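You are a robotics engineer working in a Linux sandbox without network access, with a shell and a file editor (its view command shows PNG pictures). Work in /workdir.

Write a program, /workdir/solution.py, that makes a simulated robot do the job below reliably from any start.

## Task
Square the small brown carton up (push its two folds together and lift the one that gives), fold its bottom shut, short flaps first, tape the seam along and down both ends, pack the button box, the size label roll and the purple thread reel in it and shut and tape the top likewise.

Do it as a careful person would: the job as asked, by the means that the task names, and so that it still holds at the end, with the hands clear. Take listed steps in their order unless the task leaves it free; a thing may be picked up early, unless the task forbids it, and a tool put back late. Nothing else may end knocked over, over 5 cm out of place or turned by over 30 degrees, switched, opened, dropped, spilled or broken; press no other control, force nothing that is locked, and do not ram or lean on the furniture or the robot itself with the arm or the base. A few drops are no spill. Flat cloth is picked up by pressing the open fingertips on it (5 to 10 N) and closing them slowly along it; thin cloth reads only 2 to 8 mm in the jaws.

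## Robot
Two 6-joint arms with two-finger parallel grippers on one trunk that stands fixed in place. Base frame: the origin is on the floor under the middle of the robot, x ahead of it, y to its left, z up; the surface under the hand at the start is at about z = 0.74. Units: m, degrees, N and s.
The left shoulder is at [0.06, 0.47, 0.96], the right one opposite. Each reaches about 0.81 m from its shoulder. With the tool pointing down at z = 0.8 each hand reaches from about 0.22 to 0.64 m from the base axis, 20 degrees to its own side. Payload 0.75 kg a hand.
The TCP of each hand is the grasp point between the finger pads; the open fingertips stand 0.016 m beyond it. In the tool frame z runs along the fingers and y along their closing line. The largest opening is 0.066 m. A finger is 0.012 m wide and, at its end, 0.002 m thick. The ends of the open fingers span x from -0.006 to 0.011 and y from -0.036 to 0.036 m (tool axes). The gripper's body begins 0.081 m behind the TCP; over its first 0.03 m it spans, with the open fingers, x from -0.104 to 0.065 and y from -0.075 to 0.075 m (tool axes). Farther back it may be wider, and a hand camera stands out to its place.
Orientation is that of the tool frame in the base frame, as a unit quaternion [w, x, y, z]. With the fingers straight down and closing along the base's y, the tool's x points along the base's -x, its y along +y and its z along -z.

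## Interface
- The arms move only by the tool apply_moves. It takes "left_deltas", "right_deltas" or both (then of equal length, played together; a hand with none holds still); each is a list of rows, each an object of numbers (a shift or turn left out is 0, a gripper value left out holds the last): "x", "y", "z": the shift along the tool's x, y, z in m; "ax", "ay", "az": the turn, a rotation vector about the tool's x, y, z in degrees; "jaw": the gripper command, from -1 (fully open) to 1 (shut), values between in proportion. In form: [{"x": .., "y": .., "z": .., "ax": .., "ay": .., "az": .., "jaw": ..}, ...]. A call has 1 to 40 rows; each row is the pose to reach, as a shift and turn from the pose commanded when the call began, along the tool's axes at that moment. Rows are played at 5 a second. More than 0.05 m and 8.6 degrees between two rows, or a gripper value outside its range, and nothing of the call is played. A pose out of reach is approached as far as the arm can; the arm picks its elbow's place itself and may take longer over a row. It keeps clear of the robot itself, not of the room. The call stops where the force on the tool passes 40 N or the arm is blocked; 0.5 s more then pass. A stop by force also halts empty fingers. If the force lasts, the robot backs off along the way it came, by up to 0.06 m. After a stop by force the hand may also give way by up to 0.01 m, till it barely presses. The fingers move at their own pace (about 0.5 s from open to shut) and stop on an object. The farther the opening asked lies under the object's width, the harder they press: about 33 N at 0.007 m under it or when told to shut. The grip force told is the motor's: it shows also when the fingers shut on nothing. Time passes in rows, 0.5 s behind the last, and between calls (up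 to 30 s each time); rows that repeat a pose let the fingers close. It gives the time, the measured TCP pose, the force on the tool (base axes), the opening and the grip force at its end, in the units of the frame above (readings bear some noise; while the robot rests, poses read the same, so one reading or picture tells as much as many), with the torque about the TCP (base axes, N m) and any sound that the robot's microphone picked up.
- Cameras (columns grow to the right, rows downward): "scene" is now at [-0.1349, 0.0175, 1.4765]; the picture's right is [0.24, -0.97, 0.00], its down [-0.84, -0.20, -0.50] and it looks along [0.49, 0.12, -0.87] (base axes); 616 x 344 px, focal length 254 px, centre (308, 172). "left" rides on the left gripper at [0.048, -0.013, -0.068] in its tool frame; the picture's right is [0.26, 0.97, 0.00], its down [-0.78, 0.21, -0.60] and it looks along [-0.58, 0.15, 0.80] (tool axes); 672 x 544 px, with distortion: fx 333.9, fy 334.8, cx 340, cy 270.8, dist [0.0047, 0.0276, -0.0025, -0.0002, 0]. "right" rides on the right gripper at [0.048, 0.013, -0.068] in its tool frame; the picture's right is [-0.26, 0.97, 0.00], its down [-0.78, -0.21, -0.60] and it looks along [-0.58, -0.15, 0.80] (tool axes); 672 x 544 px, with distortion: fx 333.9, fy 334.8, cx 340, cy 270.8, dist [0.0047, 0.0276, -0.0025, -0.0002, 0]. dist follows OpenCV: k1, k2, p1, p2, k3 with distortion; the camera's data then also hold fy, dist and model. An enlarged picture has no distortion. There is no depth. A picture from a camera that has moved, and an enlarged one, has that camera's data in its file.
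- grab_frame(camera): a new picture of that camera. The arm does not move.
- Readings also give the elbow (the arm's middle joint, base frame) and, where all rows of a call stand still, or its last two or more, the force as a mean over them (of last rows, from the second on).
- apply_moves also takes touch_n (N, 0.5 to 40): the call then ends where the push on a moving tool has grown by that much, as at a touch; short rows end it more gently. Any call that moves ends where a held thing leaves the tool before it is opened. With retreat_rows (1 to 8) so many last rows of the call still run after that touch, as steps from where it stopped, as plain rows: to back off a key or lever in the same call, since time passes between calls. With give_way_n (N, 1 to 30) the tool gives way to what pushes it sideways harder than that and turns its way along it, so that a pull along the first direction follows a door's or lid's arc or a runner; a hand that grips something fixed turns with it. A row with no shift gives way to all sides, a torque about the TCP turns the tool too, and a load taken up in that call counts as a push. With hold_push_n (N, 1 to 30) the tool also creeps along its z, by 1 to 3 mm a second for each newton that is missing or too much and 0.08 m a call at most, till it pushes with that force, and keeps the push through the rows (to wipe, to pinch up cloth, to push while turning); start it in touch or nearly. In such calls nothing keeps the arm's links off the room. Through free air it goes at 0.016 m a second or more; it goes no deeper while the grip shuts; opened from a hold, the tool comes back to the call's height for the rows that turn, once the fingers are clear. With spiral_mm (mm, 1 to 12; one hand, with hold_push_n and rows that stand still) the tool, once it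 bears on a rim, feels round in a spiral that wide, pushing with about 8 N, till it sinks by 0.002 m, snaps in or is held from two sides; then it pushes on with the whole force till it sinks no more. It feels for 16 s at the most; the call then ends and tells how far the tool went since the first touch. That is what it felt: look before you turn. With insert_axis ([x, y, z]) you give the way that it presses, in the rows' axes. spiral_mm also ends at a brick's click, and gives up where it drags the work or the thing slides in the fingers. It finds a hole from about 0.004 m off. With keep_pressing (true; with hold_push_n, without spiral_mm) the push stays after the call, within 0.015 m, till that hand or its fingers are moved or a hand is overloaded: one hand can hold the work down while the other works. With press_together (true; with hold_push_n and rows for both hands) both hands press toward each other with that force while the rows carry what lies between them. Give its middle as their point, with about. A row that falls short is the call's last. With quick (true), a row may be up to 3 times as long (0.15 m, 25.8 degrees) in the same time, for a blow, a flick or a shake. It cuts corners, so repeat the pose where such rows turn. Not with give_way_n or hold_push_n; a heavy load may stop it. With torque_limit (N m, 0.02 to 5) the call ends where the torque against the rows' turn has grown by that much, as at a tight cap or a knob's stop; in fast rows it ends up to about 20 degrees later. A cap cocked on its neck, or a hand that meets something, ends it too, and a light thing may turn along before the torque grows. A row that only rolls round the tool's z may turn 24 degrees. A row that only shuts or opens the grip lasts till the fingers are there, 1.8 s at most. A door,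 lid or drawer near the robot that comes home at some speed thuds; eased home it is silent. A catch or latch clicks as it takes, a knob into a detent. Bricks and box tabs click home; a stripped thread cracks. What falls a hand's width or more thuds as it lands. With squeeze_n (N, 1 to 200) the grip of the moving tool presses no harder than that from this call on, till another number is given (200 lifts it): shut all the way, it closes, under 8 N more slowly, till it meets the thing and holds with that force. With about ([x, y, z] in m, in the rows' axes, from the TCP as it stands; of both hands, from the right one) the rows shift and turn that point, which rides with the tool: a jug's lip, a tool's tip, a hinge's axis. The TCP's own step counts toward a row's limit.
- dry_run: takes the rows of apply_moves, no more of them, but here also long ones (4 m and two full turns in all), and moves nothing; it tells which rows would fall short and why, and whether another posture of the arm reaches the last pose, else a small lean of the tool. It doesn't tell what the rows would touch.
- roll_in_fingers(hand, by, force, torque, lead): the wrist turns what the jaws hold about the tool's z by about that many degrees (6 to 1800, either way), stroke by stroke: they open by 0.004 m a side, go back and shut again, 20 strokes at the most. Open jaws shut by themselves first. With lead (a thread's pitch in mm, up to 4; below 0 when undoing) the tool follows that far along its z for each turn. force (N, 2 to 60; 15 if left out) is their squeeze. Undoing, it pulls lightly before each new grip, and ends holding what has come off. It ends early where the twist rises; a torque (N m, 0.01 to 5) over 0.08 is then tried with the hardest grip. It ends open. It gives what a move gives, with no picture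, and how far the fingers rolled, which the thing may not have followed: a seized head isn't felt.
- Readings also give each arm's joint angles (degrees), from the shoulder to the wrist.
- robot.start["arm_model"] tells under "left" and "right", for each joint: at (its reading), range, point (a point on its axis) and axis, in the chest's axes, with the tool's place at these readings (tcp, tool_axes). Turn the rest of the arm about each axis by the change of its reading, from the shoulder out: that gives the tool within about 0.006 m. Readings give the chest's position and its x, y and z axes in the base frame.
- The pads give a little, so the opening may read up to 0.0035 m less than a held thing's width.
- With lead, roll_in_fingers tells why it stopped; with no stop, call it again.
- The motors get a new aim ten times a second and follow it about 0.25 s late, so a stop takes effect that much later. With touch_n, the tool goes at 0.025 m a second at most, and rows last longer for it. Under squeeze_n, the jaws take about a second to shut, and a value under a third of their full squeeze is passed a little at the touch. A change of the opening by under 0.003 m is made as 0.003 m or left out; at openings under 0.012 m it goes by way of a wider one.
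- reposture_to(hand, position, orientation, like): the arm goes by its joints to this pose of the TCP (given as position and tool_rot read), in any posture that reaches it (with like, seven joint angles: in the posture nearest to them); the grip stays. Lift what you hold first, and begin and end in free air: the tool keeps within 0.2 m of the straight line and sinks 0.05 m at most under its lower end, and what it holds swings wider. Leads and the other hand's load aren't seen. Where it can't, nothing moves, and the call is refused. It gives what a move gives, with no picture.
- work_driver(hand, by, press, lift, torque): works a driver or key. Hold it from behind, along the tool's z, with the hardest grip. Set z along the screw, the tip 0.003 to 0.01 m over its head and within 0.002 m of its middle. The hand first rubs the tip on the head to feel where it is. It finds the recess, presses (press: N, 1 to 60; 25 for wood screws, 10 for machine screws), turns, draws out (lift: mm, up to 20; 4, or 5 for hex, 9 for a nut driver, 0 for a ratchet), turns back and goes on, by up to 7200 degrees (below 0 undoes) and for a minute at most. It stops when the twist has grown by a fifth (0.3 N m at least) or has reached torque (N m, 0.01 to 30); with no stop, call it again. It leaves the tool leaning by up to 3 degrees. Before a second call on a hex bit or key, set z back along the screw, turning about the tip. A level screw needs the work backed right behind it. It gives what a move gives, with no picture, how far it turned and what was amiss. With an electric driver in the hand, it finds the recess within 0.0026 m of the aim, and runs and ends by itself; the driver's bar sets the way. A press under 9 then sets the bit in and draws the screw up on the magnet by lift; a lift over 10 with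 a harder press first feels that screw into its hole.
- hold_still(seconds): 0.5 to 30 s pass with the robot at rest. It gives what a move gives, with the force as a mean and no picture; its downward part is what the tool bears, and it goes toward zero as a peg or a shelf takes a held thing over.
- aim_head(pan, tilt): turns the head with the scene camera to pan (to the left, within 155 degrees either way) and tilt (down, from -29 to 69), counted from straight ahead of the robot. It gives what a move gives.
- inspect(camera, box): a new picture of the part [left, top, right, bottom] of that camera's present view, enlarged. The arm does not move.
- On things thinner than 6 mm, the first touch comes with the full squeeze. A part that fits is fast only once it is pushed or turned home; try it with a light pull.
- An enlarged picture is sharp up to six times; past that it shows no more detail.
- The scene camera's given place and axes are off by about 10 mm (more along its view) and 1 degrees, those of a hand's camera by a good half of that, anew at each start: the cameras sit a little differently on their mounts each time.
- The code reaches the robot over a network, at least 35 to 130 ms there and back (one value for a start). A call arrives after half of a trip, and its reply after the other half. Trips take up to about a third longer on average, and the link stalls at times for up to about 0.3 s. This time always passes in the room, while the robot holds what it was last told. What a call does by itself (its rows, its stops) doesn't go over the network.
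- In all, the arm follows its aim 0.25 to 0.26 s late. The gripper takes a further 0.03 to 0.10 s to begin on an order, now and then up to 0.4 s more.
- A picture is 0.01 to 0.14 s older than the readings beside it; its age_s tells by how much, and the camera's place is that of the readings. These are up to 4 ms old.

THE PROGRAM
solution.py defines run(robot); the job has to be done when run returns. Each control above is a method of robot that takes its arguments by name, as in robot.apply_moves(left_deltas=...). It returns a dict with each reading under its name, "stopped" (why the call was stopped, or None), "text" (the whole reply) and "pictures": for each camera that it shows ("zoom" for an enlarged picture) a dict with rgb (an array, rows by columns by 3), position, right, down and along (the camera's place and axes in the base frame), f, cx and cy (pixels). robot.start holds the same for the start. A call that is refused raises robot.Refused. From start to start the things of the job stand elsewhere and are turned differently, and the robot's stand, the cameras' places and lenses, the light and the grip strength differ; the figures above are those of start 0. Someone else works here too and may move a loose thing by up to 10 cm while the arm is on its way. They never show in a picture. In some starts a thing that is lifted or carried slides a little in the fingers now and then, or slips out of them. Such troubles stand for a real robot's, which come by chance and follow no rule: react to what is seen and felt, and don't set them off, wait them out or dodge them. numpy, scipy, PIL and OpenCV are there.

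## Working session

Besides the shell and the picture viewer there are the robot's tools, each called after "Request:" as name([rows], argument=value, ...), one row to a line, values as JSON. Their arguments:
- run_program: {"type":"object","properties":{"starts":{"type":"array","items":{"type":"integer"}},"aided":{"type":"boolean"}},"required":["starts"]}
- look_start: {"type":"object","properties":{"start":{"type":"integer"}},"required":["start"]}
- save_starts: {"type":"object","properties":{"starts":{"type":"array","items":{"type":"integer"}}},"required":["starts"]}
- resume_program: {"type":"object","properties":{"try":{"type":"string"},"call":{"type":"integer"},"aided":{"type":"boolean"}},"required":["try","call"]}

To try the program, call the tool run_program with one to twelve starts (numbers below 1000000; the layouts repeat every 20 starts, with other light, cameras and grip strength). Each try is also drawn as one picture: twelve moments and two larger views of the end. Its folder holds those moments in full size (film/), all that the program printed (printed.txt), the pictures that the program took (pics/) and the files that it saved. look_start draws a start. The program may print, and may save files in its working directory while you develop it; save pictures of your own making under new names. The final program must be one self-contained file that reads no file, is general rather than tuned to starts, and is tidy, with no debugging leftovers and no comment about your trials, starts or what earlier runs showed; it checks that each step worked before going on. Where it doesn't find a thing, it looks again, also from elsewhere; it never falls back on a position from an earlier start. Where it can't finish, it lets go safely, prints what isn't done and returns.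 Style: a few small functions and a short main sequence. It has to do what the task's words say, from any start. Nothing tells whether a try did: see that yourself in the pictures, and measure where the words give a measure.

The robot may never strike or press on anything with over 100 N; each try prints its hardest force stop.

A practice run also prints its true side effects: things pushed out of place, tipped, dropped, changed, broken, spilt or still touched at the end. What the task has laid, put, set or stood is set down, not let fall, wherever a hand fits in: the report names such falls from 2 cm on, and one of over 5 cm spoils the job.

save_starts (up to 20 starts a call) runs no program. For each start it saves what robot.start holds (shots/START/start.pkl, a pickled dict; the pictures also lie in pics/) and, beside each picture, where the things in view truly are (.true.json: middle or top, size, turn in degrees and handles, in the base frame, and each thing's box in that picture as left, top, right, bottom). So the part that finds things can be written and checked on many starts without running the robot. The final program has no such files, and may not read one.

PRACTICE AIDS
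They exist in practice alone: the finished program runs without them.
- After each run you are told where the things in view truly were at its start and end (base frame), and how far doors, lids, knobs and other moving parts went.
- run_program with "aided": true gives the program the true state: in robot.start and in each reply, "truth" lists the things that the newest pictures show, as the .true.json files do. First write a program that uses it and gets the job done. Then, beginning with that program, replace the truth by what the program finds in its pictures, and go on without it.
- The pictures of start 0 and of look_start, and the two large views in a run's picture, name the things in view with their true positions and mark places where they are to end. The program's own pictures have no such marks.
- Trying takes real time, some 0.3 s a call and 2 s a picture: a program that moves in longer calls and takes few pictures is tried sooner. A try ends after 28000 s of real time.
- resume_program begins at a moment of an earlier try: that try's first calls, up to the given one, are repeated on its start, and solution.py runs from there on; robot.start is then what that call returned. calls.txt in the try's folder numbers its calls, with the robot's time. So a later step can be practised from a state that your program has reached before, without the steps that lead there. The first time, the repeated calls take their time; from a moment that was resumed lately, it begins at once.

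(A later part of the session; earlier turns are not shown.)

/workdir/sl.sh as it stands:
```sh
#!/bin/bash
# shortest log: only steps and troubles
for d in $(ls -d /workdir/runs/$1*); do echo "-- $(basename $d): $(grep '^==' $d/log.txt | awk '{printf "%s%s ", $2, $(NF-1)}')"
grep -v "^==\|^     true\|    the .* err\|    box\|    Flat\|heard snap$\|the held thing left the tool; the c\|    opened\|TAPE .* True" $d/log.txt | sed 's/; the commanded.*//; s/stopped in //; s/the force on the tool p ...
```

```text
truly, at the start (base frame, m): small brown carton middle [0.361, -0.127, 0.742], turned -87.0 degrees; button box middle [0.302, 0.139, 0.756], turned -161.0 degrees; small brown carton inside top [0.319, -0.128, 0.808], turned -87.0 degrees; size label roll middle [0.324, 0.035, 0.755], turned 93.0 degrees; purple thread reel middle [0.397, 0.042, 0.769], turned -80.0 degrees; green thumb knob middle [0.349, 0.21, 0.757], turned -90.0 degrees; blue thumb knob middle [0.401, 0.21, 0.757], turned -90.0 degrees; tension spring middle [0.349, 0.26, 0.757], turned -90.0 degrees; yellow thumb knob middle [0.453, 0.21, 0.757], turned -90.0 degrees; tension spring middle [0.401, 0.26, 0.757], turned -90.0 degrees; spring peg board middle [0.427, 0.235, 0.747], turned -90.0 degrees; tension spring middle [0.453, 0.26, 0.757], turned -90.0 degrees; small brown carton back bottom flap middle [0.285, -0.26, 0.75], turned to 0.0 degrees (shut 90.0, open 0.0); red thumb knob middle [0.505, 0.21, 0.757], turned -90.0 degrees; small brown carton left bottom flap middle [0.282, -0.1, 0.748], turned to 0.0 degrees (shut 90.0, open 0.0); small brown carton front bottom flap middle [0.28, -0.13, 0.742], turned to 0.0 degrees (shut 90.0, open 0.0)
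truly, at the end (base frame, m): small brown carton middle [0.409, -0.102, 0.79], turned -32.0 degrees; button box middle [0.351, -0.117, 0.763], turned 58.0 degrees; small brown carton inside top [0.373, -0.158, 0.748], turned -32.0 degrees; size label roll middle [0.422, -0.148, 0.762], turned -177.0 degrees; purple thread reel middle [0.364, -0.196, 0.774], turned 73.0 degrees; tension spring middle [0.349, 0.26, 0.757], turned -90.0 degrees; eyelet bar middle [0.362, 0.44, 0.75], turned -88.0 degrees; tension spring middle [0.401, 0.26, 0.757], turned -90.0 degrees; green thumb knob middle [0.349, 0.21, 0.757], turned -90.0 degrees; red tape gun middle [0.449, -0.475, 0.769], turned 10.0 degrees; blue thumb knob middle [0.401, 0.21, 0.757], turned -90.0 degrees; tension spring middle [0.453, 0.26, 0.757], turned -90.0 degrees; spring peg board middle [0.427, 0.235, 0.747], turned -90.0 degrees; yellow t-shirt middle [0.436, -0.707, 0.763], its own corners (two of the hem, then the upper outer ends) [[0.347, -0.727, 0.742], [0.417, -0.786, 0.755], [0.491, -0.795, 0.751], [0.401, -0.606, 0.741]], the middle of its top edge [0.543, -0.74, 0.754], 24% lying open; yellow thumb knob middle [0.453, 0.21, 0.757], turned -90.0 degrees; tension spring middle [0.505, 0.26, 0.757], turned -90.0 degrees
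truly, parts that move: small brown carton back bottom flap turns from 90 (shut) to 0 (open) degrees: 0 at the start, -1 to 90.4 on the way, 90 at the end; small brown carton left bottom flap turns from 90 (shut) to 0 (open) degrees: 0 at the start, -2.1 to 145 on the way, 89.7 at the end; small brown carton front bottom flap turns from 90 (shut) to 0 (open) degrees: 0 at the start, -1.4 to 90.4 on the way, 90 at the end; small brown carton back wall turns from 90 (shut) to 0 (open) degrees: 178 at the start, 46.9 to 178 on the way, 92.9 at the end; small brown carton back top flap turns from 90 (shut) to 0 (open) degrees: 0 at the start, -2.3 to 90.4 on the way, 90.1 at the end; small brown carton left wall turns from 90 (shut) to 0 (open) degrees: 2 at the start, 2 to 133.1 on the way, 87.1 at the end; small brown carton left top flap turns from 90 (shut) to 0 (open) degrees: 0 at the start, 0 to 144.8 on the way, 90 at the end; small brown carton front top flap turns from 90 (shut) to 0 (open) degrees: 0 at the start, -2.1 to 90.4 on the way, 90.4 at the end

start 58: the program ran to its end; ended at 1718 s after 689 calls; force stops 0; side effects: none; picture: runs/097_start58/film.png
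truly, at the start (base frame, m): small brown carton middle [0.418, -0.084, 0.742], turned -91.0 degrees; button box middle [0.326, 0.103, 0.756], turned -91.0 degrees; small brown carton inside top [0.375, -0.083, 0.808], turned -91.0 degrees; size label roll middle [0.444, 0.068, 0.755], turned -90.0 degrees; purple thread reel middle [0.444, 0.143, 0.769], turned 35.0 degrees; green thumb knob middle [0.399, 0.26, 0.757], turned -90.0 degrees; small brown carton back bottom flap middle [0.334, -0.213, 0.75], turned to 0.0 degrees (shut 90.0, open 0.0); small brown carton left bottom flap middle [0.341, -0.053, 0.748], turned to 0.0 degrees (shut 90.0, open 0.0); small brown carton front bottom flap middle [0.336, -0.083, 0.742], turned to 0.0 degrees (shut 90.0, open 0.0); blue thumb knob middle [0.451, 0.26, 0.757], turned -90.0 degrees; small brown carton left wall middle [0.418, -0.054, 0.748], turned to 2.0 degrees (shut 90.0, open 0.0); small brown carton back wall middle [0.416, -0.214, 0.75], turned to 178.0 degrees (shut 90.0, open 0.0); tension spring middle [0.399, 0.31, 0.757], turned -90.0 degrees; yellow thumb knob middle [0.503, 0.26, 0.757], turned -90.0 degrees; small brown carton left top flap middle [0.495, -0.055, 0.748], turned to 0.0 degrees (shut 90.0, open 0.0); spring peg board middle [0.477, 0.285, 0.747], turned -90.0 degrees
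truly, at the end (base frame, m): small brown carton middle [0.429, -0.059, 0.79], turned -35.0 degrees; button box middle [0.362, -0.074, 0.763], turned -125.0 degrees; small brown carton inside top [0.39, -0.114, 0.748], turned -35.0 degrees; size label roll middle [0.44, -0.113, 0.762], turned -96.0 degrees; purple thread reel middle [0.381, -0.147, 0.772], turned -29.0 degrees; tension spring middle [0.399, 0.31, 0.757], turned -90.0 degrees; green thumb knob middle [0.399, 0.26, 0.757], turned -90.0 degrees; eyelet bar middle [0.412, 0.49, 0.75], turned -88.0 degrees; blue thumb knob middle [0.451, 0.26, 0.757], turned -90.0 degrees; red tape gun middle [0.454, -0.433, 0.769], turned 14.0 degrees; yellow t-shirt middle [0.486, -0.657, 0.763], its own corners (two of the hem, then the upper outer ends) [[0.397, -0.677, 0.742], [0.467, -0.736, 0.755], [0.541, -0.745, 0.751], [0.451, -0.556, 0.741]], the middle of its top edge [0.593, -0.69, 0.754], 24% lying open; spring peg board middle [0.477, 0.285, 0.747], turned -90.0 degrees; yellow thumb knob middle [0.503, 0.26, 0.757], turned -90.0 degrees; tension spring middle [0.555, 0.31, 0.757], turned -90.0 degrees; red thumb knob middle [0.555, 0.26, 0.757], turned -90.0 degrees
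truly, parts that move: small brown carton back bottom flap turns from 90 (shut) to 0 (open) degrees: 0 at the start, -3.6 to 90.4 on the way, 90 at the end; small brown carton left bottom flap turns from 90 (shut) to 0 (open) degrees: 0 at the start, -0.7 to 141.9 on the way, 89.7 at the end; small brown carton front bottom flap turns from 90 (shut) to 0 (open) degrees: 0 at the start, -1.5 to 90.4 on the way, 90 at the end; small brown carton left wall turns from 90 (shut) to 0 (open) degrees: 2 at the start, 2 to 132.9 on the way, 87.2 at the end; small brown carton back wall turns from 90 (shut) to 0 (open) degrees: 178 at the start, 47.1 to 178 on the way, 92.8 at the end; small brown carton left top flap turns from 90 (shut) to 0 (open) degrees: 0 at the start, -0.7 to 143.4 on the way, 90 at the end; small brown carton back top flap turns from 90 (shut) to 0 (open) degrees: 0 at the start, -0.9 to 90.4 on the way, 90.1 at the end; small brown carton right bottom flap turns from 90 (shut) to 0 (open) degrees: -0 at the start, -0 to 144.7 on the way, 89.7 at the end

start 59: the program ran to its end; ended at 1545 s after 629 calls; force stops 0; side effects: none; picture: runs/097_start59/film.png
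truly, at the start (base frame, m): small brown carton middle [0.477, -0.015, 0.742], turned -90.0 degrees; button box middle [0.383, 0.146, 0.756], turned 47.0 degrees; small brown carton inside top [0.435, -0.015, 0.808], turned -90.0 degrees; size label roll middle [0.491, 0.146, 0.755], turned 104.0 degrees; purple thread reel middle [0.589, 0.133, 0.769], turned -42.0 degrees; small brown carton back bottom flap middle [0.396, -0.145, 0.75], turned to 0.0 degrees (shut 90.0, open 0.0); green thumb knob middle [0.449, 0.31, 0.757], turned -90.0 degrees; blue thumb knob middle [0.501, 0.31, 0.757], turned -90.0 degrees; tension spring middle [0.449, 0.36, 0.757], turned -90.0 degrees; small brown carton back wall middle [0.477, -0.145, 0.75], turned to 178.0 degrees (shut 90.0, open 0.0); small brown carton front bottom flap middle [0.396, -0.015, 0.742], turned to 0.0 degrees (shut 90.0, open 0.0); tension spring middle [0.501, 0.36, 0.757], turned -90.0 degrees; small brown carton left bottom flap middle [0.4, 0.015, 0.748], turned to 0.0 degrees (shut 90.0, open 0.0); yellow thumb knob middle [0.553, 0.31, 0.757], turned -90.0 degrees; spring peg board middle [0.527, 0.335, 0.747], turned -90.0 degrees; tension spring middle [0.553, 0.36, 0.757], turned -90.0 degrees
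truly, at the end (base frame, m): small brown carton middle [0.438, -0.057, 0.79], turned -35.0 degrees; button box middle [0.374, -0.074, 0.763], turned -128.0 degrees; size label roll middle [0.436, -0.101, 0.761], turned 84.0 degrees; purple thread reel middle [0.385, -0.144, 0.772], turned 62.0 degrees; tension spring middle [0.449, 0.36, 0.757], turned -90.0 degrees; green thumb knob middle [0.449, 0.31, 0.757], turned -90.0 degrees; tension spring middle [0.501, 0.36, 0.757], turned -90.0 degrees; blue thumb knob middle [0.501, 0.31, 0.757], turned -90.0 degrees; yellow t-shirt middle [0.536, -0.607, 0.763], its own corners (two of the hem, then the upper outer ends) [[0.447, -0.627, 0.742], [0.517, -0.686, 0.755], [0.591, -0.695, 0.751], [0.501, -0.506, 0.741]], the middle of its top edge [0.643, -0.64, 0.754], 24% lying open; spring peg board middle [0.527, 0.335, 0.747], turned -90.0 degrees; eyelet bar middle [0.462, 0.54, 0.75], turned -88.0 degrees; tension spring middle [0.553, 0.36, 0.757], turned -90.0 degrees; yellow thumb knob middle [0.553, 0.31, 0.757], turned -90.0 degrees
truly, parts that move: small brown carton back bottom flap turns from 90 (shut) to 0 (open) degrees: 0 at the start, -3.6 to 90.4 on the way, 90 at the end; small brown carton back wall turns from 90 (shut) to 0 (open) degrees: 178 at the start, 45.3 to 178 on the way, 90.4 at the end; small brown carton front bottom flap turns from 90 (shut) to 0 (open) degrees: 0 at the start, -1.4 to 90.4 on the way, 90 at the end; small brown carton left bottom flap turns from 90 (shut) to 0 (open) degrees: 0 at the start, -0.8 to 145.6 on the way, 89.7 at the end; small brown carton right bottom flap turns from 90 (shut) to 0 (open) degrees: -0 at the start, -0.3 to 144.5 on the way, 89.6 at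 the end; small brown carton left wall turns from 90 (shut) to 0 (open) degrees: 2 at the start, 2 to 134.7 on the way, 89.6 at the end; small brown carton left top flap turns from 90 (shut) to 0 (open) degrees: 0 at the start, -1.1 to 142.3 on the way, 90 at the end; small brown carton front top flap turns from 90 (shut) to 0 (open) degrees: 0 at the start, -1.5 to 90.4 on the way, 90.4 at the end

start 72: the program ran to its end; ended at 1878 s after 833 calls; force stops 0; side effects: none; picture: runs/097_start72/film.png
truly, at the start (base frame, m): small brown carton middle [0.387, -0.248, 0.742], turned -98.0 degrees; button box middle [0.328, 0.02, 0.756], turned -165.0 degrees; small brown carton inside top [0.346, -0.243, 0.808], turned -98.0 degrees; size label roll middle [0.367, -0.063, 0.755], turned 95.0 degrees; purple thread reel middle [0.52, -0.057, 0.769], turned -29.0 degrees; green thumb knob middle [0.399, 0.11, 0.757], turned -90.0 degrees; blue thumb knob middle [0.451, 0.11, 0.757], turned -90.0 degrees; tension spring middle [0.399, 0.16, 0.757], turned -90.0 degrees; tension spring middle [0.451, 0.16, 0.757], turned -90.0 degrees; yellow thumb knob middle [0.503, 0.11, 0.757], turned -90.0 degrees; spring peg board middle [0.477, 0.135, 0.747], turned -90.0 degrees; tension spring middle [0.503, 0.16, 0.757], turned -90.0 degrees; small brown carton back bottom flap middle [0.289, -0.366, 0.75], turned to 0.0 degrees (shut 90.0, open 0.0); small brown carton back wall middle [0.369, -0.377, 0.75], turned to 178.0 degrees (shut 90.0, open 0.0); red thumb knob middle [0.555, 0.11, 0.757], turned -90.0 degrees; small brown carton left bottom flap middle [0.315, -0.208, 0.748], turned to 0.0 degrees (shut 90.0, open 0.0)
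truly, at the end (base frame, m): small brown carton middle [0.426, -0.079, 0.79], turned -34.0 degrees; button box middle [0.366, -0.095, 0.763], turned -124.0 degrees; small brown carton inside top [0.388, -0.134, 0.748], turned -34.0 degrees; size label roll middle [0.436, -0.134, 0.762], turned 33.0 degrees; purple thread reel middle [0.382, -0.163, 0.774], turned -173.0 degrees; eyelet bar middle [0.412, 0.34, 0.75], turned -88.0 degrees; red tape gun middle [0.464, -0.561, 0.769], turned 5.0 degrees; tension spring middle [0.399, 0.16, 0.757], turned -90.0 degrees; tension spring middle [0.451, 0.16, 0.757], turned -90.0 degrees; green thumb knob middle [0.399, 0.11, 0.757], turned -90.0 degrees; disc peg board middle [0.477, 0.545, 0.753], turned -90.0 degrees; blue thumb knob middle [0.451, 0.11, 0.757], turned -90.0 degrees; tension spring middle [0.503, 0.16, 0.757], turned -90.0 degrees
truly, parts that move: small brown carton back bottom flap turns from 90 (shut) to 0 (open) degrees: 0 at the start, -3.6 to 90.4 on the way, 90 at the end; small brown carton back wall turns from 90 (shut) to 0 (open) degrees: 178 at the start, 47.4 to 178 on the way, 91.9 at the end; small brown carton left bottom flap turns from 90 (shut) to 0 (open) degrees: 0 at the start, -1.2 to 144 on the way, 89.7 at the end; small brown carton back top flap turns from 90 (shut) to 0 (open) degrees: 0 at the start, -1.1 to 90.4 on the way, 89.5 at the end; small brown carton front bottom flap turns from 90 (shut) to 0 (open) degrees: 0 at the start, -0.8 to 90.4 on the way, 90 at the end; small brown carton left wall turns from 90 (shut) to 0 (open) degrees: 2 at the start, 2 to 132.6 on the way, 88.1 at the end; small brown carton front top flap turns from 90 (shut) to 0 (open) degrees: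 0 at the start, -2.6 to 90.4 on the way, 90.4 at the end; small brown carton left top flap turns from 90 (shut) to 0 (open) degrees: 0 at the start, -0.9 to 145.2 on the way, 90.1 at the end

start 113: the program ran to its end; ended at 56 s after 53 calls; force stops 0; side effects: none; picture: runs/097_start113/film.png
truly, at the start (base frame, m): small brown carton middle [0.361, -0.241, 0.742], turned -73.0 degrees; button box middle [0.572, 0.003, 0.756], turned -18.0 degrees; small brown carton inside top [0.321, -0.253, 0.808], turned -73.0 degrees; size label roll middle [0.294, -0.04, 0.755], turned -21.0 degrees; purple thread reel middle [0.391, -0.043, 0.769], turned -178.0 degrees; green thumb knob middle [0.349, 0.11, 0.757], turned -90.0 degrees; blue thumb knob middle [0.401, 0.11, 0.757], turned -90.0 degrees; small brown carton back wall middle [0.4, -0.365, 0.75], turned to 178.0 degrees (shut 90.0, open 0.0); tension spring middle [0.349, 0.16, 0.757], turned -90.0 degrees; small brown carton left wall middle [0.353, -0.212, 0.748], turned to 2.0 degrees (shut 90.0, open 0.0); small brown carton back top flap middle [0.478, -0.341, 0.75], turned to 0.0 degrees (shut 90.0, open 0.0); small brown carton back bottom flap middle [0.322, -0.389, 0.75], turned to 0.0 degrees (shut 90.0, open 0.0); yellow thumb knob middle [0.453, 0.11, 0.757], turned -90.0 degrees; small brown carton left bottom flap middle [0.279, -0.235, 0.748], turned to 0.0 degrees (shut 90.0, open 0.0); small brown carton left top flap middle [0.427, -0.189, 0.748], turned to 0.0 degrees (shut 90.0, open 0.0); spring peg board middle [0.427, 0.135, 0.747], turned -90.0 degrees
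truly, at the end (base frame, m): small brown carton middle [0.361, -0.241, 0.742], turned -73.0 degrees; button box middle [0.572, 0.003, 0.756], turned -18.0 degrees; small brown carton inside top [0.321, -0.253, 0.808], turned -73.0 degrees; size label roll middle [0.294, -0.04, 0.755], turned -21.0 degrees; purple thread reel middle [0.391, -0.043, 0.769], turned -178.0 degrees; eyelet bar middle [0.362, 0.34, 0.75], turned -88.0 degrees; red tape gun middle [0.404, -0.568, 0.769], turned 10.0 degrees; small brown carton right bottom flap middle [0.335, -0.417, 0.744], turned to -0.0 degrees (shut 90.0, open 0.0); small brown carton back bottom flap middle [0.322, -0.389, 0.75], turned to 0.0 degrees (shut 90.0, open 0.0); tension spring middle [0.349, 0.16, 0.757], turned -90.0 degrees; small brown carton right wall middle [0.409, -0.394, 0.744], turned to 2.0 degrees (shut 90.0, open 0.0); small brown carton back wall middle [0.4, -0.365, 0.75], turned to 178.0 degrees (shut 90.0, open 0.0); tension spring middle [0.401, 0.16, 0.757], turned -90.0 degrees; disc peg board middle [0.427, 0.545, 0.753], turned -90.0 degrees; green thumb knob middle [0.349, 0.11, 0.757], turned -90.0 degrees; tension spring middle [0.453, 0.16, 0.757], turned -90.0 degrees
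truly, parts that move: small brown carton back wall turns from 90 (shut) to 0 (open) degrees: 178 at the start, 178 to 178 on the way, 178 at the end; small brown carton left wall turns from 90 (shut) to 0 (open) degrees: 2 at the start, 2 to 2 on the way, 2 at the end; small brown carton back top flap turns from 90 (shut) to 0 (open) degrees: 0 at the start, 0 to 0 on the way, 0 at the end; small brown carton back bottom flap turns from 90 (shut) to 0 (open) degrees: 0 at the start, 0 to 0 on the way, 0 at the end; small brown carton left bottom flap turns from 90 (shut) to 0 (open) degrees: 0 at the start, 0 to 0 on the way, 0 at the end; small brown carton left top flap turns from 90 (shut) to 0 (open) degrees: 0 at the start, 0 to 0 on the way, 0 at the end; small brown carton front bottom flap turns from 90 (shut) to 0 (open) degrees: 0 at the start, 0 to 0 on the way, 0 at the end; small brown carton front top flap turns from 90 (shut) to 0 (open) degrees: 0 at the start, 0 to 0 on the way, 0 at the end

start 43: the program ran to its end; ended at 1510 s after 606 calls; force stops 0; side effects: none; picture: runs/097_start43/film.png
truly, at the start (base frame, m): small brown carton middle [0.347, -0.129, 0.742], turned -100.0 degrees; button box middle [0.437, 0.13, 0.756], turned 27.0 degrees; small brown carton inside top [0.306, -0.122, 0.808], turned -100.0 degrees; size label roll middle [0.311, 0.056, 0.755], turned 44.0 degrees; purple thread reel middle [0.454, 0.02, 0.769], turned 68.0 degrees; green thumb knob middle [0.349, 0.21, 0.757], turned -90.0 degrees; blue thumb knob middle [0.401, 0.21, 0.757], turned -90.0 degrees; small brown carton left wall middle [0.352, -0.1, 0.748], turned to 2.0 degrees (shut 90.0, open 0.0); yellow thumb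 knob middle [0.453, 0.21, 0.757], turned -90.0 degrees; small brown carton left bottom flap middle [0.276, -0.087, 0.748], turned to 0.0 degrees (shut 90.0, open 0.0); small brown carton back wall middle [0.326, -0.257, 0.75], turned to 178.0 degrees (shut 90.0, open 0.0); small brown carton back top flap middle [0.406, -0.271, 0.75], turned to 0.0 degrees (shut 90.0, open 0.0); tension spring middle [0.349, 0.26, 0.757], turned -90.0 degrees; tension spring middle [0.401, 0.26, 0.757], turned -90.0 degrees; small brown carton back bottom flap middle [0.246, -0.244, 0.75], turned to 0.0 degrees (shut 90.0, open 0.0); spring peg board middle [0.427, 0.235, 0.747], turned -90.0 degrees
truly, at the end (base frame, m): small brown carton middle [0.396, -0.11, 0.79], turned -37.0 degrees; button box middle [0.334, -0.121, 0.763], turned -128.0 degrees; small brown carton inside top [0.355, -0.163, 0.748], turned -37.0 degrees; size label roll middle [0.405, -0.163, 0.762], turned -63.0 degrees; purple thread reel middle [0.348, -0.196, 0.774], turned -108.0 degrees; tension spring middle [0.349, 0.26, 0.757], turned -90.0 degrees; eyelet bar middle [0.362, 0.44, 0.75], turned -88.0 degrees; tension spring middle [0.401, 0.26, 0.757], turned -90.0 degrees; green thumb knob middle [0.349, 0.21, 0.757], turned -90.0 degrees; blue thumb knob middle [0.401, 0.21, 0.757], turned -90.0 degrees; red tape gun middle [0.461, -0.484, 0.769], turned 9.0 degrees; spring peg board middle [0.427, 0.235, 0.747], turned -90.0 degrees; yellow t-shirt middle [0.436, -0.707, 0.763], its own corners (two of the hem, then the upper outer ends) [[0.347, -0.727, 0.742], [0.417, -0.786, 0.755], [0.492, -0.795, 0.751], [0.401, -0.606, 0.741]], the middle of its top edge [0.543, -0.74, 0.754], 24%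 lying open; yellow thumb knob middle [0.453, 0.21, 0.757], turned -90.0 degrees; red thumb knob middle [0.505, 0.21, 0.757], turned -90.0 degrees; small brown carton back top flap middle [0.34, -0.193, 0.838], turned to 89.4 degrees (shut 90.0, open 0.0)
truly, parts that move: small brown carton left wall turns from 90 (shut) to 0 (open) degrees: 2 at the start, 2 to 132.1 on the way, 87.2 at the end; small brown carton left bottom flap turns from 90 (shut) to 0 (open) degrees: 0 at the start, -2.5 to 143.5 on the way, 89.7 at the end; small brown carton back wall turns from 90 (shut) to 0 (open) degrees: 178 at the start, 48 to 178 on the way, 92.8 at the end; small brown carton back top flap turns from 90 (shut) to 0 (open) degrees: 0 at the start, -1.3 to 90.4 on the way, 89.4 at the end; small brown carton back bottom flap turns from 90 (shut) to 0 (open) degrees: 0 at the start, -1.8 to 90.4 on the way, 90 at the end; small brown carton left top flap turns from 90 (shut) to 0 (open) degrees: 0 at the start, -0.4 to 143.9 on the way, 90 at the end; small brown carton front top flap turns from 90 (shut) to 0 (open) degrees: 0 at the start, -1.4 to 90.4 on the way, 90.4 at the end; small brown carton front bottom flap turns from 90 (shut) to 0 (open) degrees: 0 at the start, -1.6 to 90.4 on the way, 90 at the end
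```

```bash
cd /workdir && ./sl.sh 097 200 14 2>&1 | head -150
```

```text
-- 097_start113: 0#0 1#7 2#38 
    cal 8 9 (3 2 5) [-0.3  0.1  0.3] L [-0.6 -0.3  0.7 -0.7  0.1  0. ] R [-0.1 -0.1  0.8  1.  -3.   0. ]
FAILED Failed('the button box was not found') locate:847 < g:1751 < find_everything:898 < run_steps:1743
-- 097_start26: 0#0 1#7 2#38 3#46 4#47 5#98 6#117 7#170 8#196 9#273 10#274 11#289 12#431 13#477 14#503 15#582 16#583 end#588 
    cal 8 9 (-7 -9 13) [ 0.5  0.8 -0.4] L [-0.1  0.3 -0.2 -1.2  0.7  0. ] R [ 0.3 -0.2  1.  -1.5 -1.9  0. ]
    GRIP True 8 -4
    GRIP True -1 -4
    GRIP True 8 -6
  #536 heard snap, rip
    GRIP True 2 -4
-- 097_start29: 0#0 1#8 2#39 3#47 4#48 5#123 6#142 7#196 8#236 9#313 10#314 11#328 12#499 13#546 14#586 15#663 16#664 end#669 
    cal 9 9 (11 5 -1) [ 1.1  0.7 -0.9] L [-1.5 -0.4  0.7  4.3 -1.6  0. ] R [-0.6 -0.1  1.  -1.5  0.3  0. ]
    drag
    GRIP True -1 -16
    GRIP True -12 -15
    GRIP True -1 -15
  #641 heard snap, rip
  #642 heard rip, snap
    GRIP True -11 -14
-- 097_start30: 0#0 1#8 2#39 3#47 4#48 5#117 6#135 7#192 8#229 9#335 10#336 11#351 12#494 13#546 14#587 15#662 16#663 end#668 
    cal 9 6 (17 -3 -9) [-0.2  0.7 -1.3] L [-0.  -0.1  0.5  1.  -2.5  0. ] R [-1.8 -0.3  1.   1.3  0.7  0. ]
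    drag
  #244 DROPPED something slipped out of the fingers
    GRIP True 6 -12
    GRIP True -5 -12
    GRIP True 7 -13
  #618 heard snap, rip
  #640 heard snap, rip
    GRIP True -20 -12
-- 097_start43: 0#0 1#7 2#38 3#46 4#47 5#118 6#137 7#194 8#231 9#310 10#311 11#325 12#443 13#485 14#524 15#599 16#600 end#605 
    cal 9 9 (7 -1 -11) [ 0.2  0.1 -0.7] L [-0.2 -0.   0.5 -1.1  0.2  0. ] R [-0.4 -0.1  0.7  1.  -1.3  0. ]
    drag
    GRIP True 3 -13
    GRIP True -6 -11
    GRIP True 3 -14
  #552 heard rip, snap, rip
  #553 heard snap, rip
  #577 heard snap, rip
    GRIP True -5 -13
-- 097_start48: 0#0 1#7 2#38 3#46 4#47 5#112 6#130 7#187 8#215 9#292 10#293 11#308 12#435 13#482 14#523 15#600 16#601 end#606 
    cal 8 9 (0 4 7) [ 1.3 -0.6  0.2] L [ 0.8 -0.3 -0.5 -4.3  0.9  0. ] R [ 1.4 -0.3  0.8 -3.6 -3.4  0. ]
    drag
    GRIP True 11 -6
    GRIP True 3 -8
    MOVED the thread reel
  #355 DROPPED the thread reel is not where it was
    GRIP True 14 -8
  #556 heard snap, rip
  #579 heard snap, rip
    GRIP True 4 -7
-- 097_start54: 0#0 1#7 2#38 3#46 4#47 5#115 6#131 7#186 8#214 9#431 10#432 11#447 12#540 13#582 14#608 15#685 16#686 end#691 
    cal 6 8 (-14 0 12) [ 0.5  0.3 -0.3] L [-1.5 -0.6  0.6  1.6  1.   0. ] R [ 0.5 -0.2  0.3 -1.5 -0.8  0. ]
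    drag
    GRIP True 6 -4
  #249 heard snap, rip, rip
    TAPE ran False
    GRIP True 3 -6
    GRIP True 4 -4
    TAPE ran False
    GRIP True -12 -9
    GRIP True 5 -5
    GRIP True -10 -10
    GRIP True 4 -6
  #638 heard snap, rip
    GRIP True -8 -11
-- 097_start55: 0#0 1#8 2#39 3#47 4#48 5#120 6#140 7#196 8#236 9#310 10#311 11#325 12#439 13#483 14#523 15#594 16#595 end#600 
    cal 9 9 (1 7 0) [-0.5 -1.5 -0. ] L [ 1.4  0.2  0.1 -5.   0.8  0. ] R [-1.   0.2 -0.3  1.8  0.9  0. ]
    drag
    GRIP True 12 -13
    GRIP True 1 -12
    GRIP True 8 -13
  #551 heard snap, rip
  #573 heard snap, rip
    GRIP True 1 -13
-- 097_start56: 0#0 1#8 2#39 3#47 4#48 5#115 6#133 7#191 8#230 9#306 10#307 11#322 12#435 13#474 14#511 15#587 16#588 end#593 
    cal 9 8 (2 2 -17) [ 0.4  0.4 -0.5] L [-0.3 -0.5  0.3  0.5 -0.4  0. ] R [-1.2 -0.6  0.7  1.1  0.3  0. ]
    drag
    GRIP True 15 -4
    GRIP True 5 -6
    GRIP True 15 -3
  #542 heard snap, rip
  #564 heard snap, rip
    GRIP True 6 -5
-- 097_start58: 0#0 1#8 2#39 3#47 4#48 5#123 6#141 7#199 8#238 9#380 10#381 11#395 12#514 13#563 14#604 15#682 16#683 end#688 
    cal 9 9 (6 6 -8) [0.2 0.7 0.5] L [-1.2 -0.2  0.4  2.3 -0.3  0. ] R [-1.1 -0.3  0.9  1.1 -0.5  0. ]
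    drag
    GRIP True 6 -3
  #273 heard snap, rip, rip
    TAPE ran False
    GRIP True 3 -6
    GRIP True 7 -6
    GRIP True -4 -7
    GRIP True 6 -10
  #636 heard snap, rip
  #658 heard snap, rip
    GRIP True -14 -12
-- 097_start59: 0#0 1#8 2#39 3#47 4#48 5#99 6#118 7#176 8#201 9#276 10#277 11#291 12#471 13#520 14#546 15#622 16#623 end#628 
    cal 8 6 (15 -6 0) [ 0.5 -0.8 -0.8] L [-0.2 -0.3  0.8 -1.6 -0.8  0. ] R [-0.6  0.1  0.5  0.9 -1.3  0. ]
    GRIP True 6 -14
    GRIP True -3 -13
    MOVED the label roll
  #420 DROPPED the label roll is not where it was
    GRIP True 5 -14
  #576 heard snap, rip
  #600 heard snap, rip
    GRIP True -4 -13
-- 097_start72: 0#0 1#7 2#38 3#46 4#101 5#170 6#186 7#246 8#274 9#361 10#362 11#378 12#659 13#722 14#750 15#826 16#827 end#832 
    cal 8 9 (11 -4 11) [0.5 0.2 0.4] L [ 1.4 -0.  -0.4 -5.1 -1.8  0. ] R [ 0.3  0.1  0.2 -1.6 -2.5  0. ]
    drag
    GRIP True 11 -3
    GRIP True -3 -4
    GRIP True 11 -2
  #781 heard snap, rip
  #805 heard snap, rip
  #806 heard rip, snap
    GRIP True -2 -2
```

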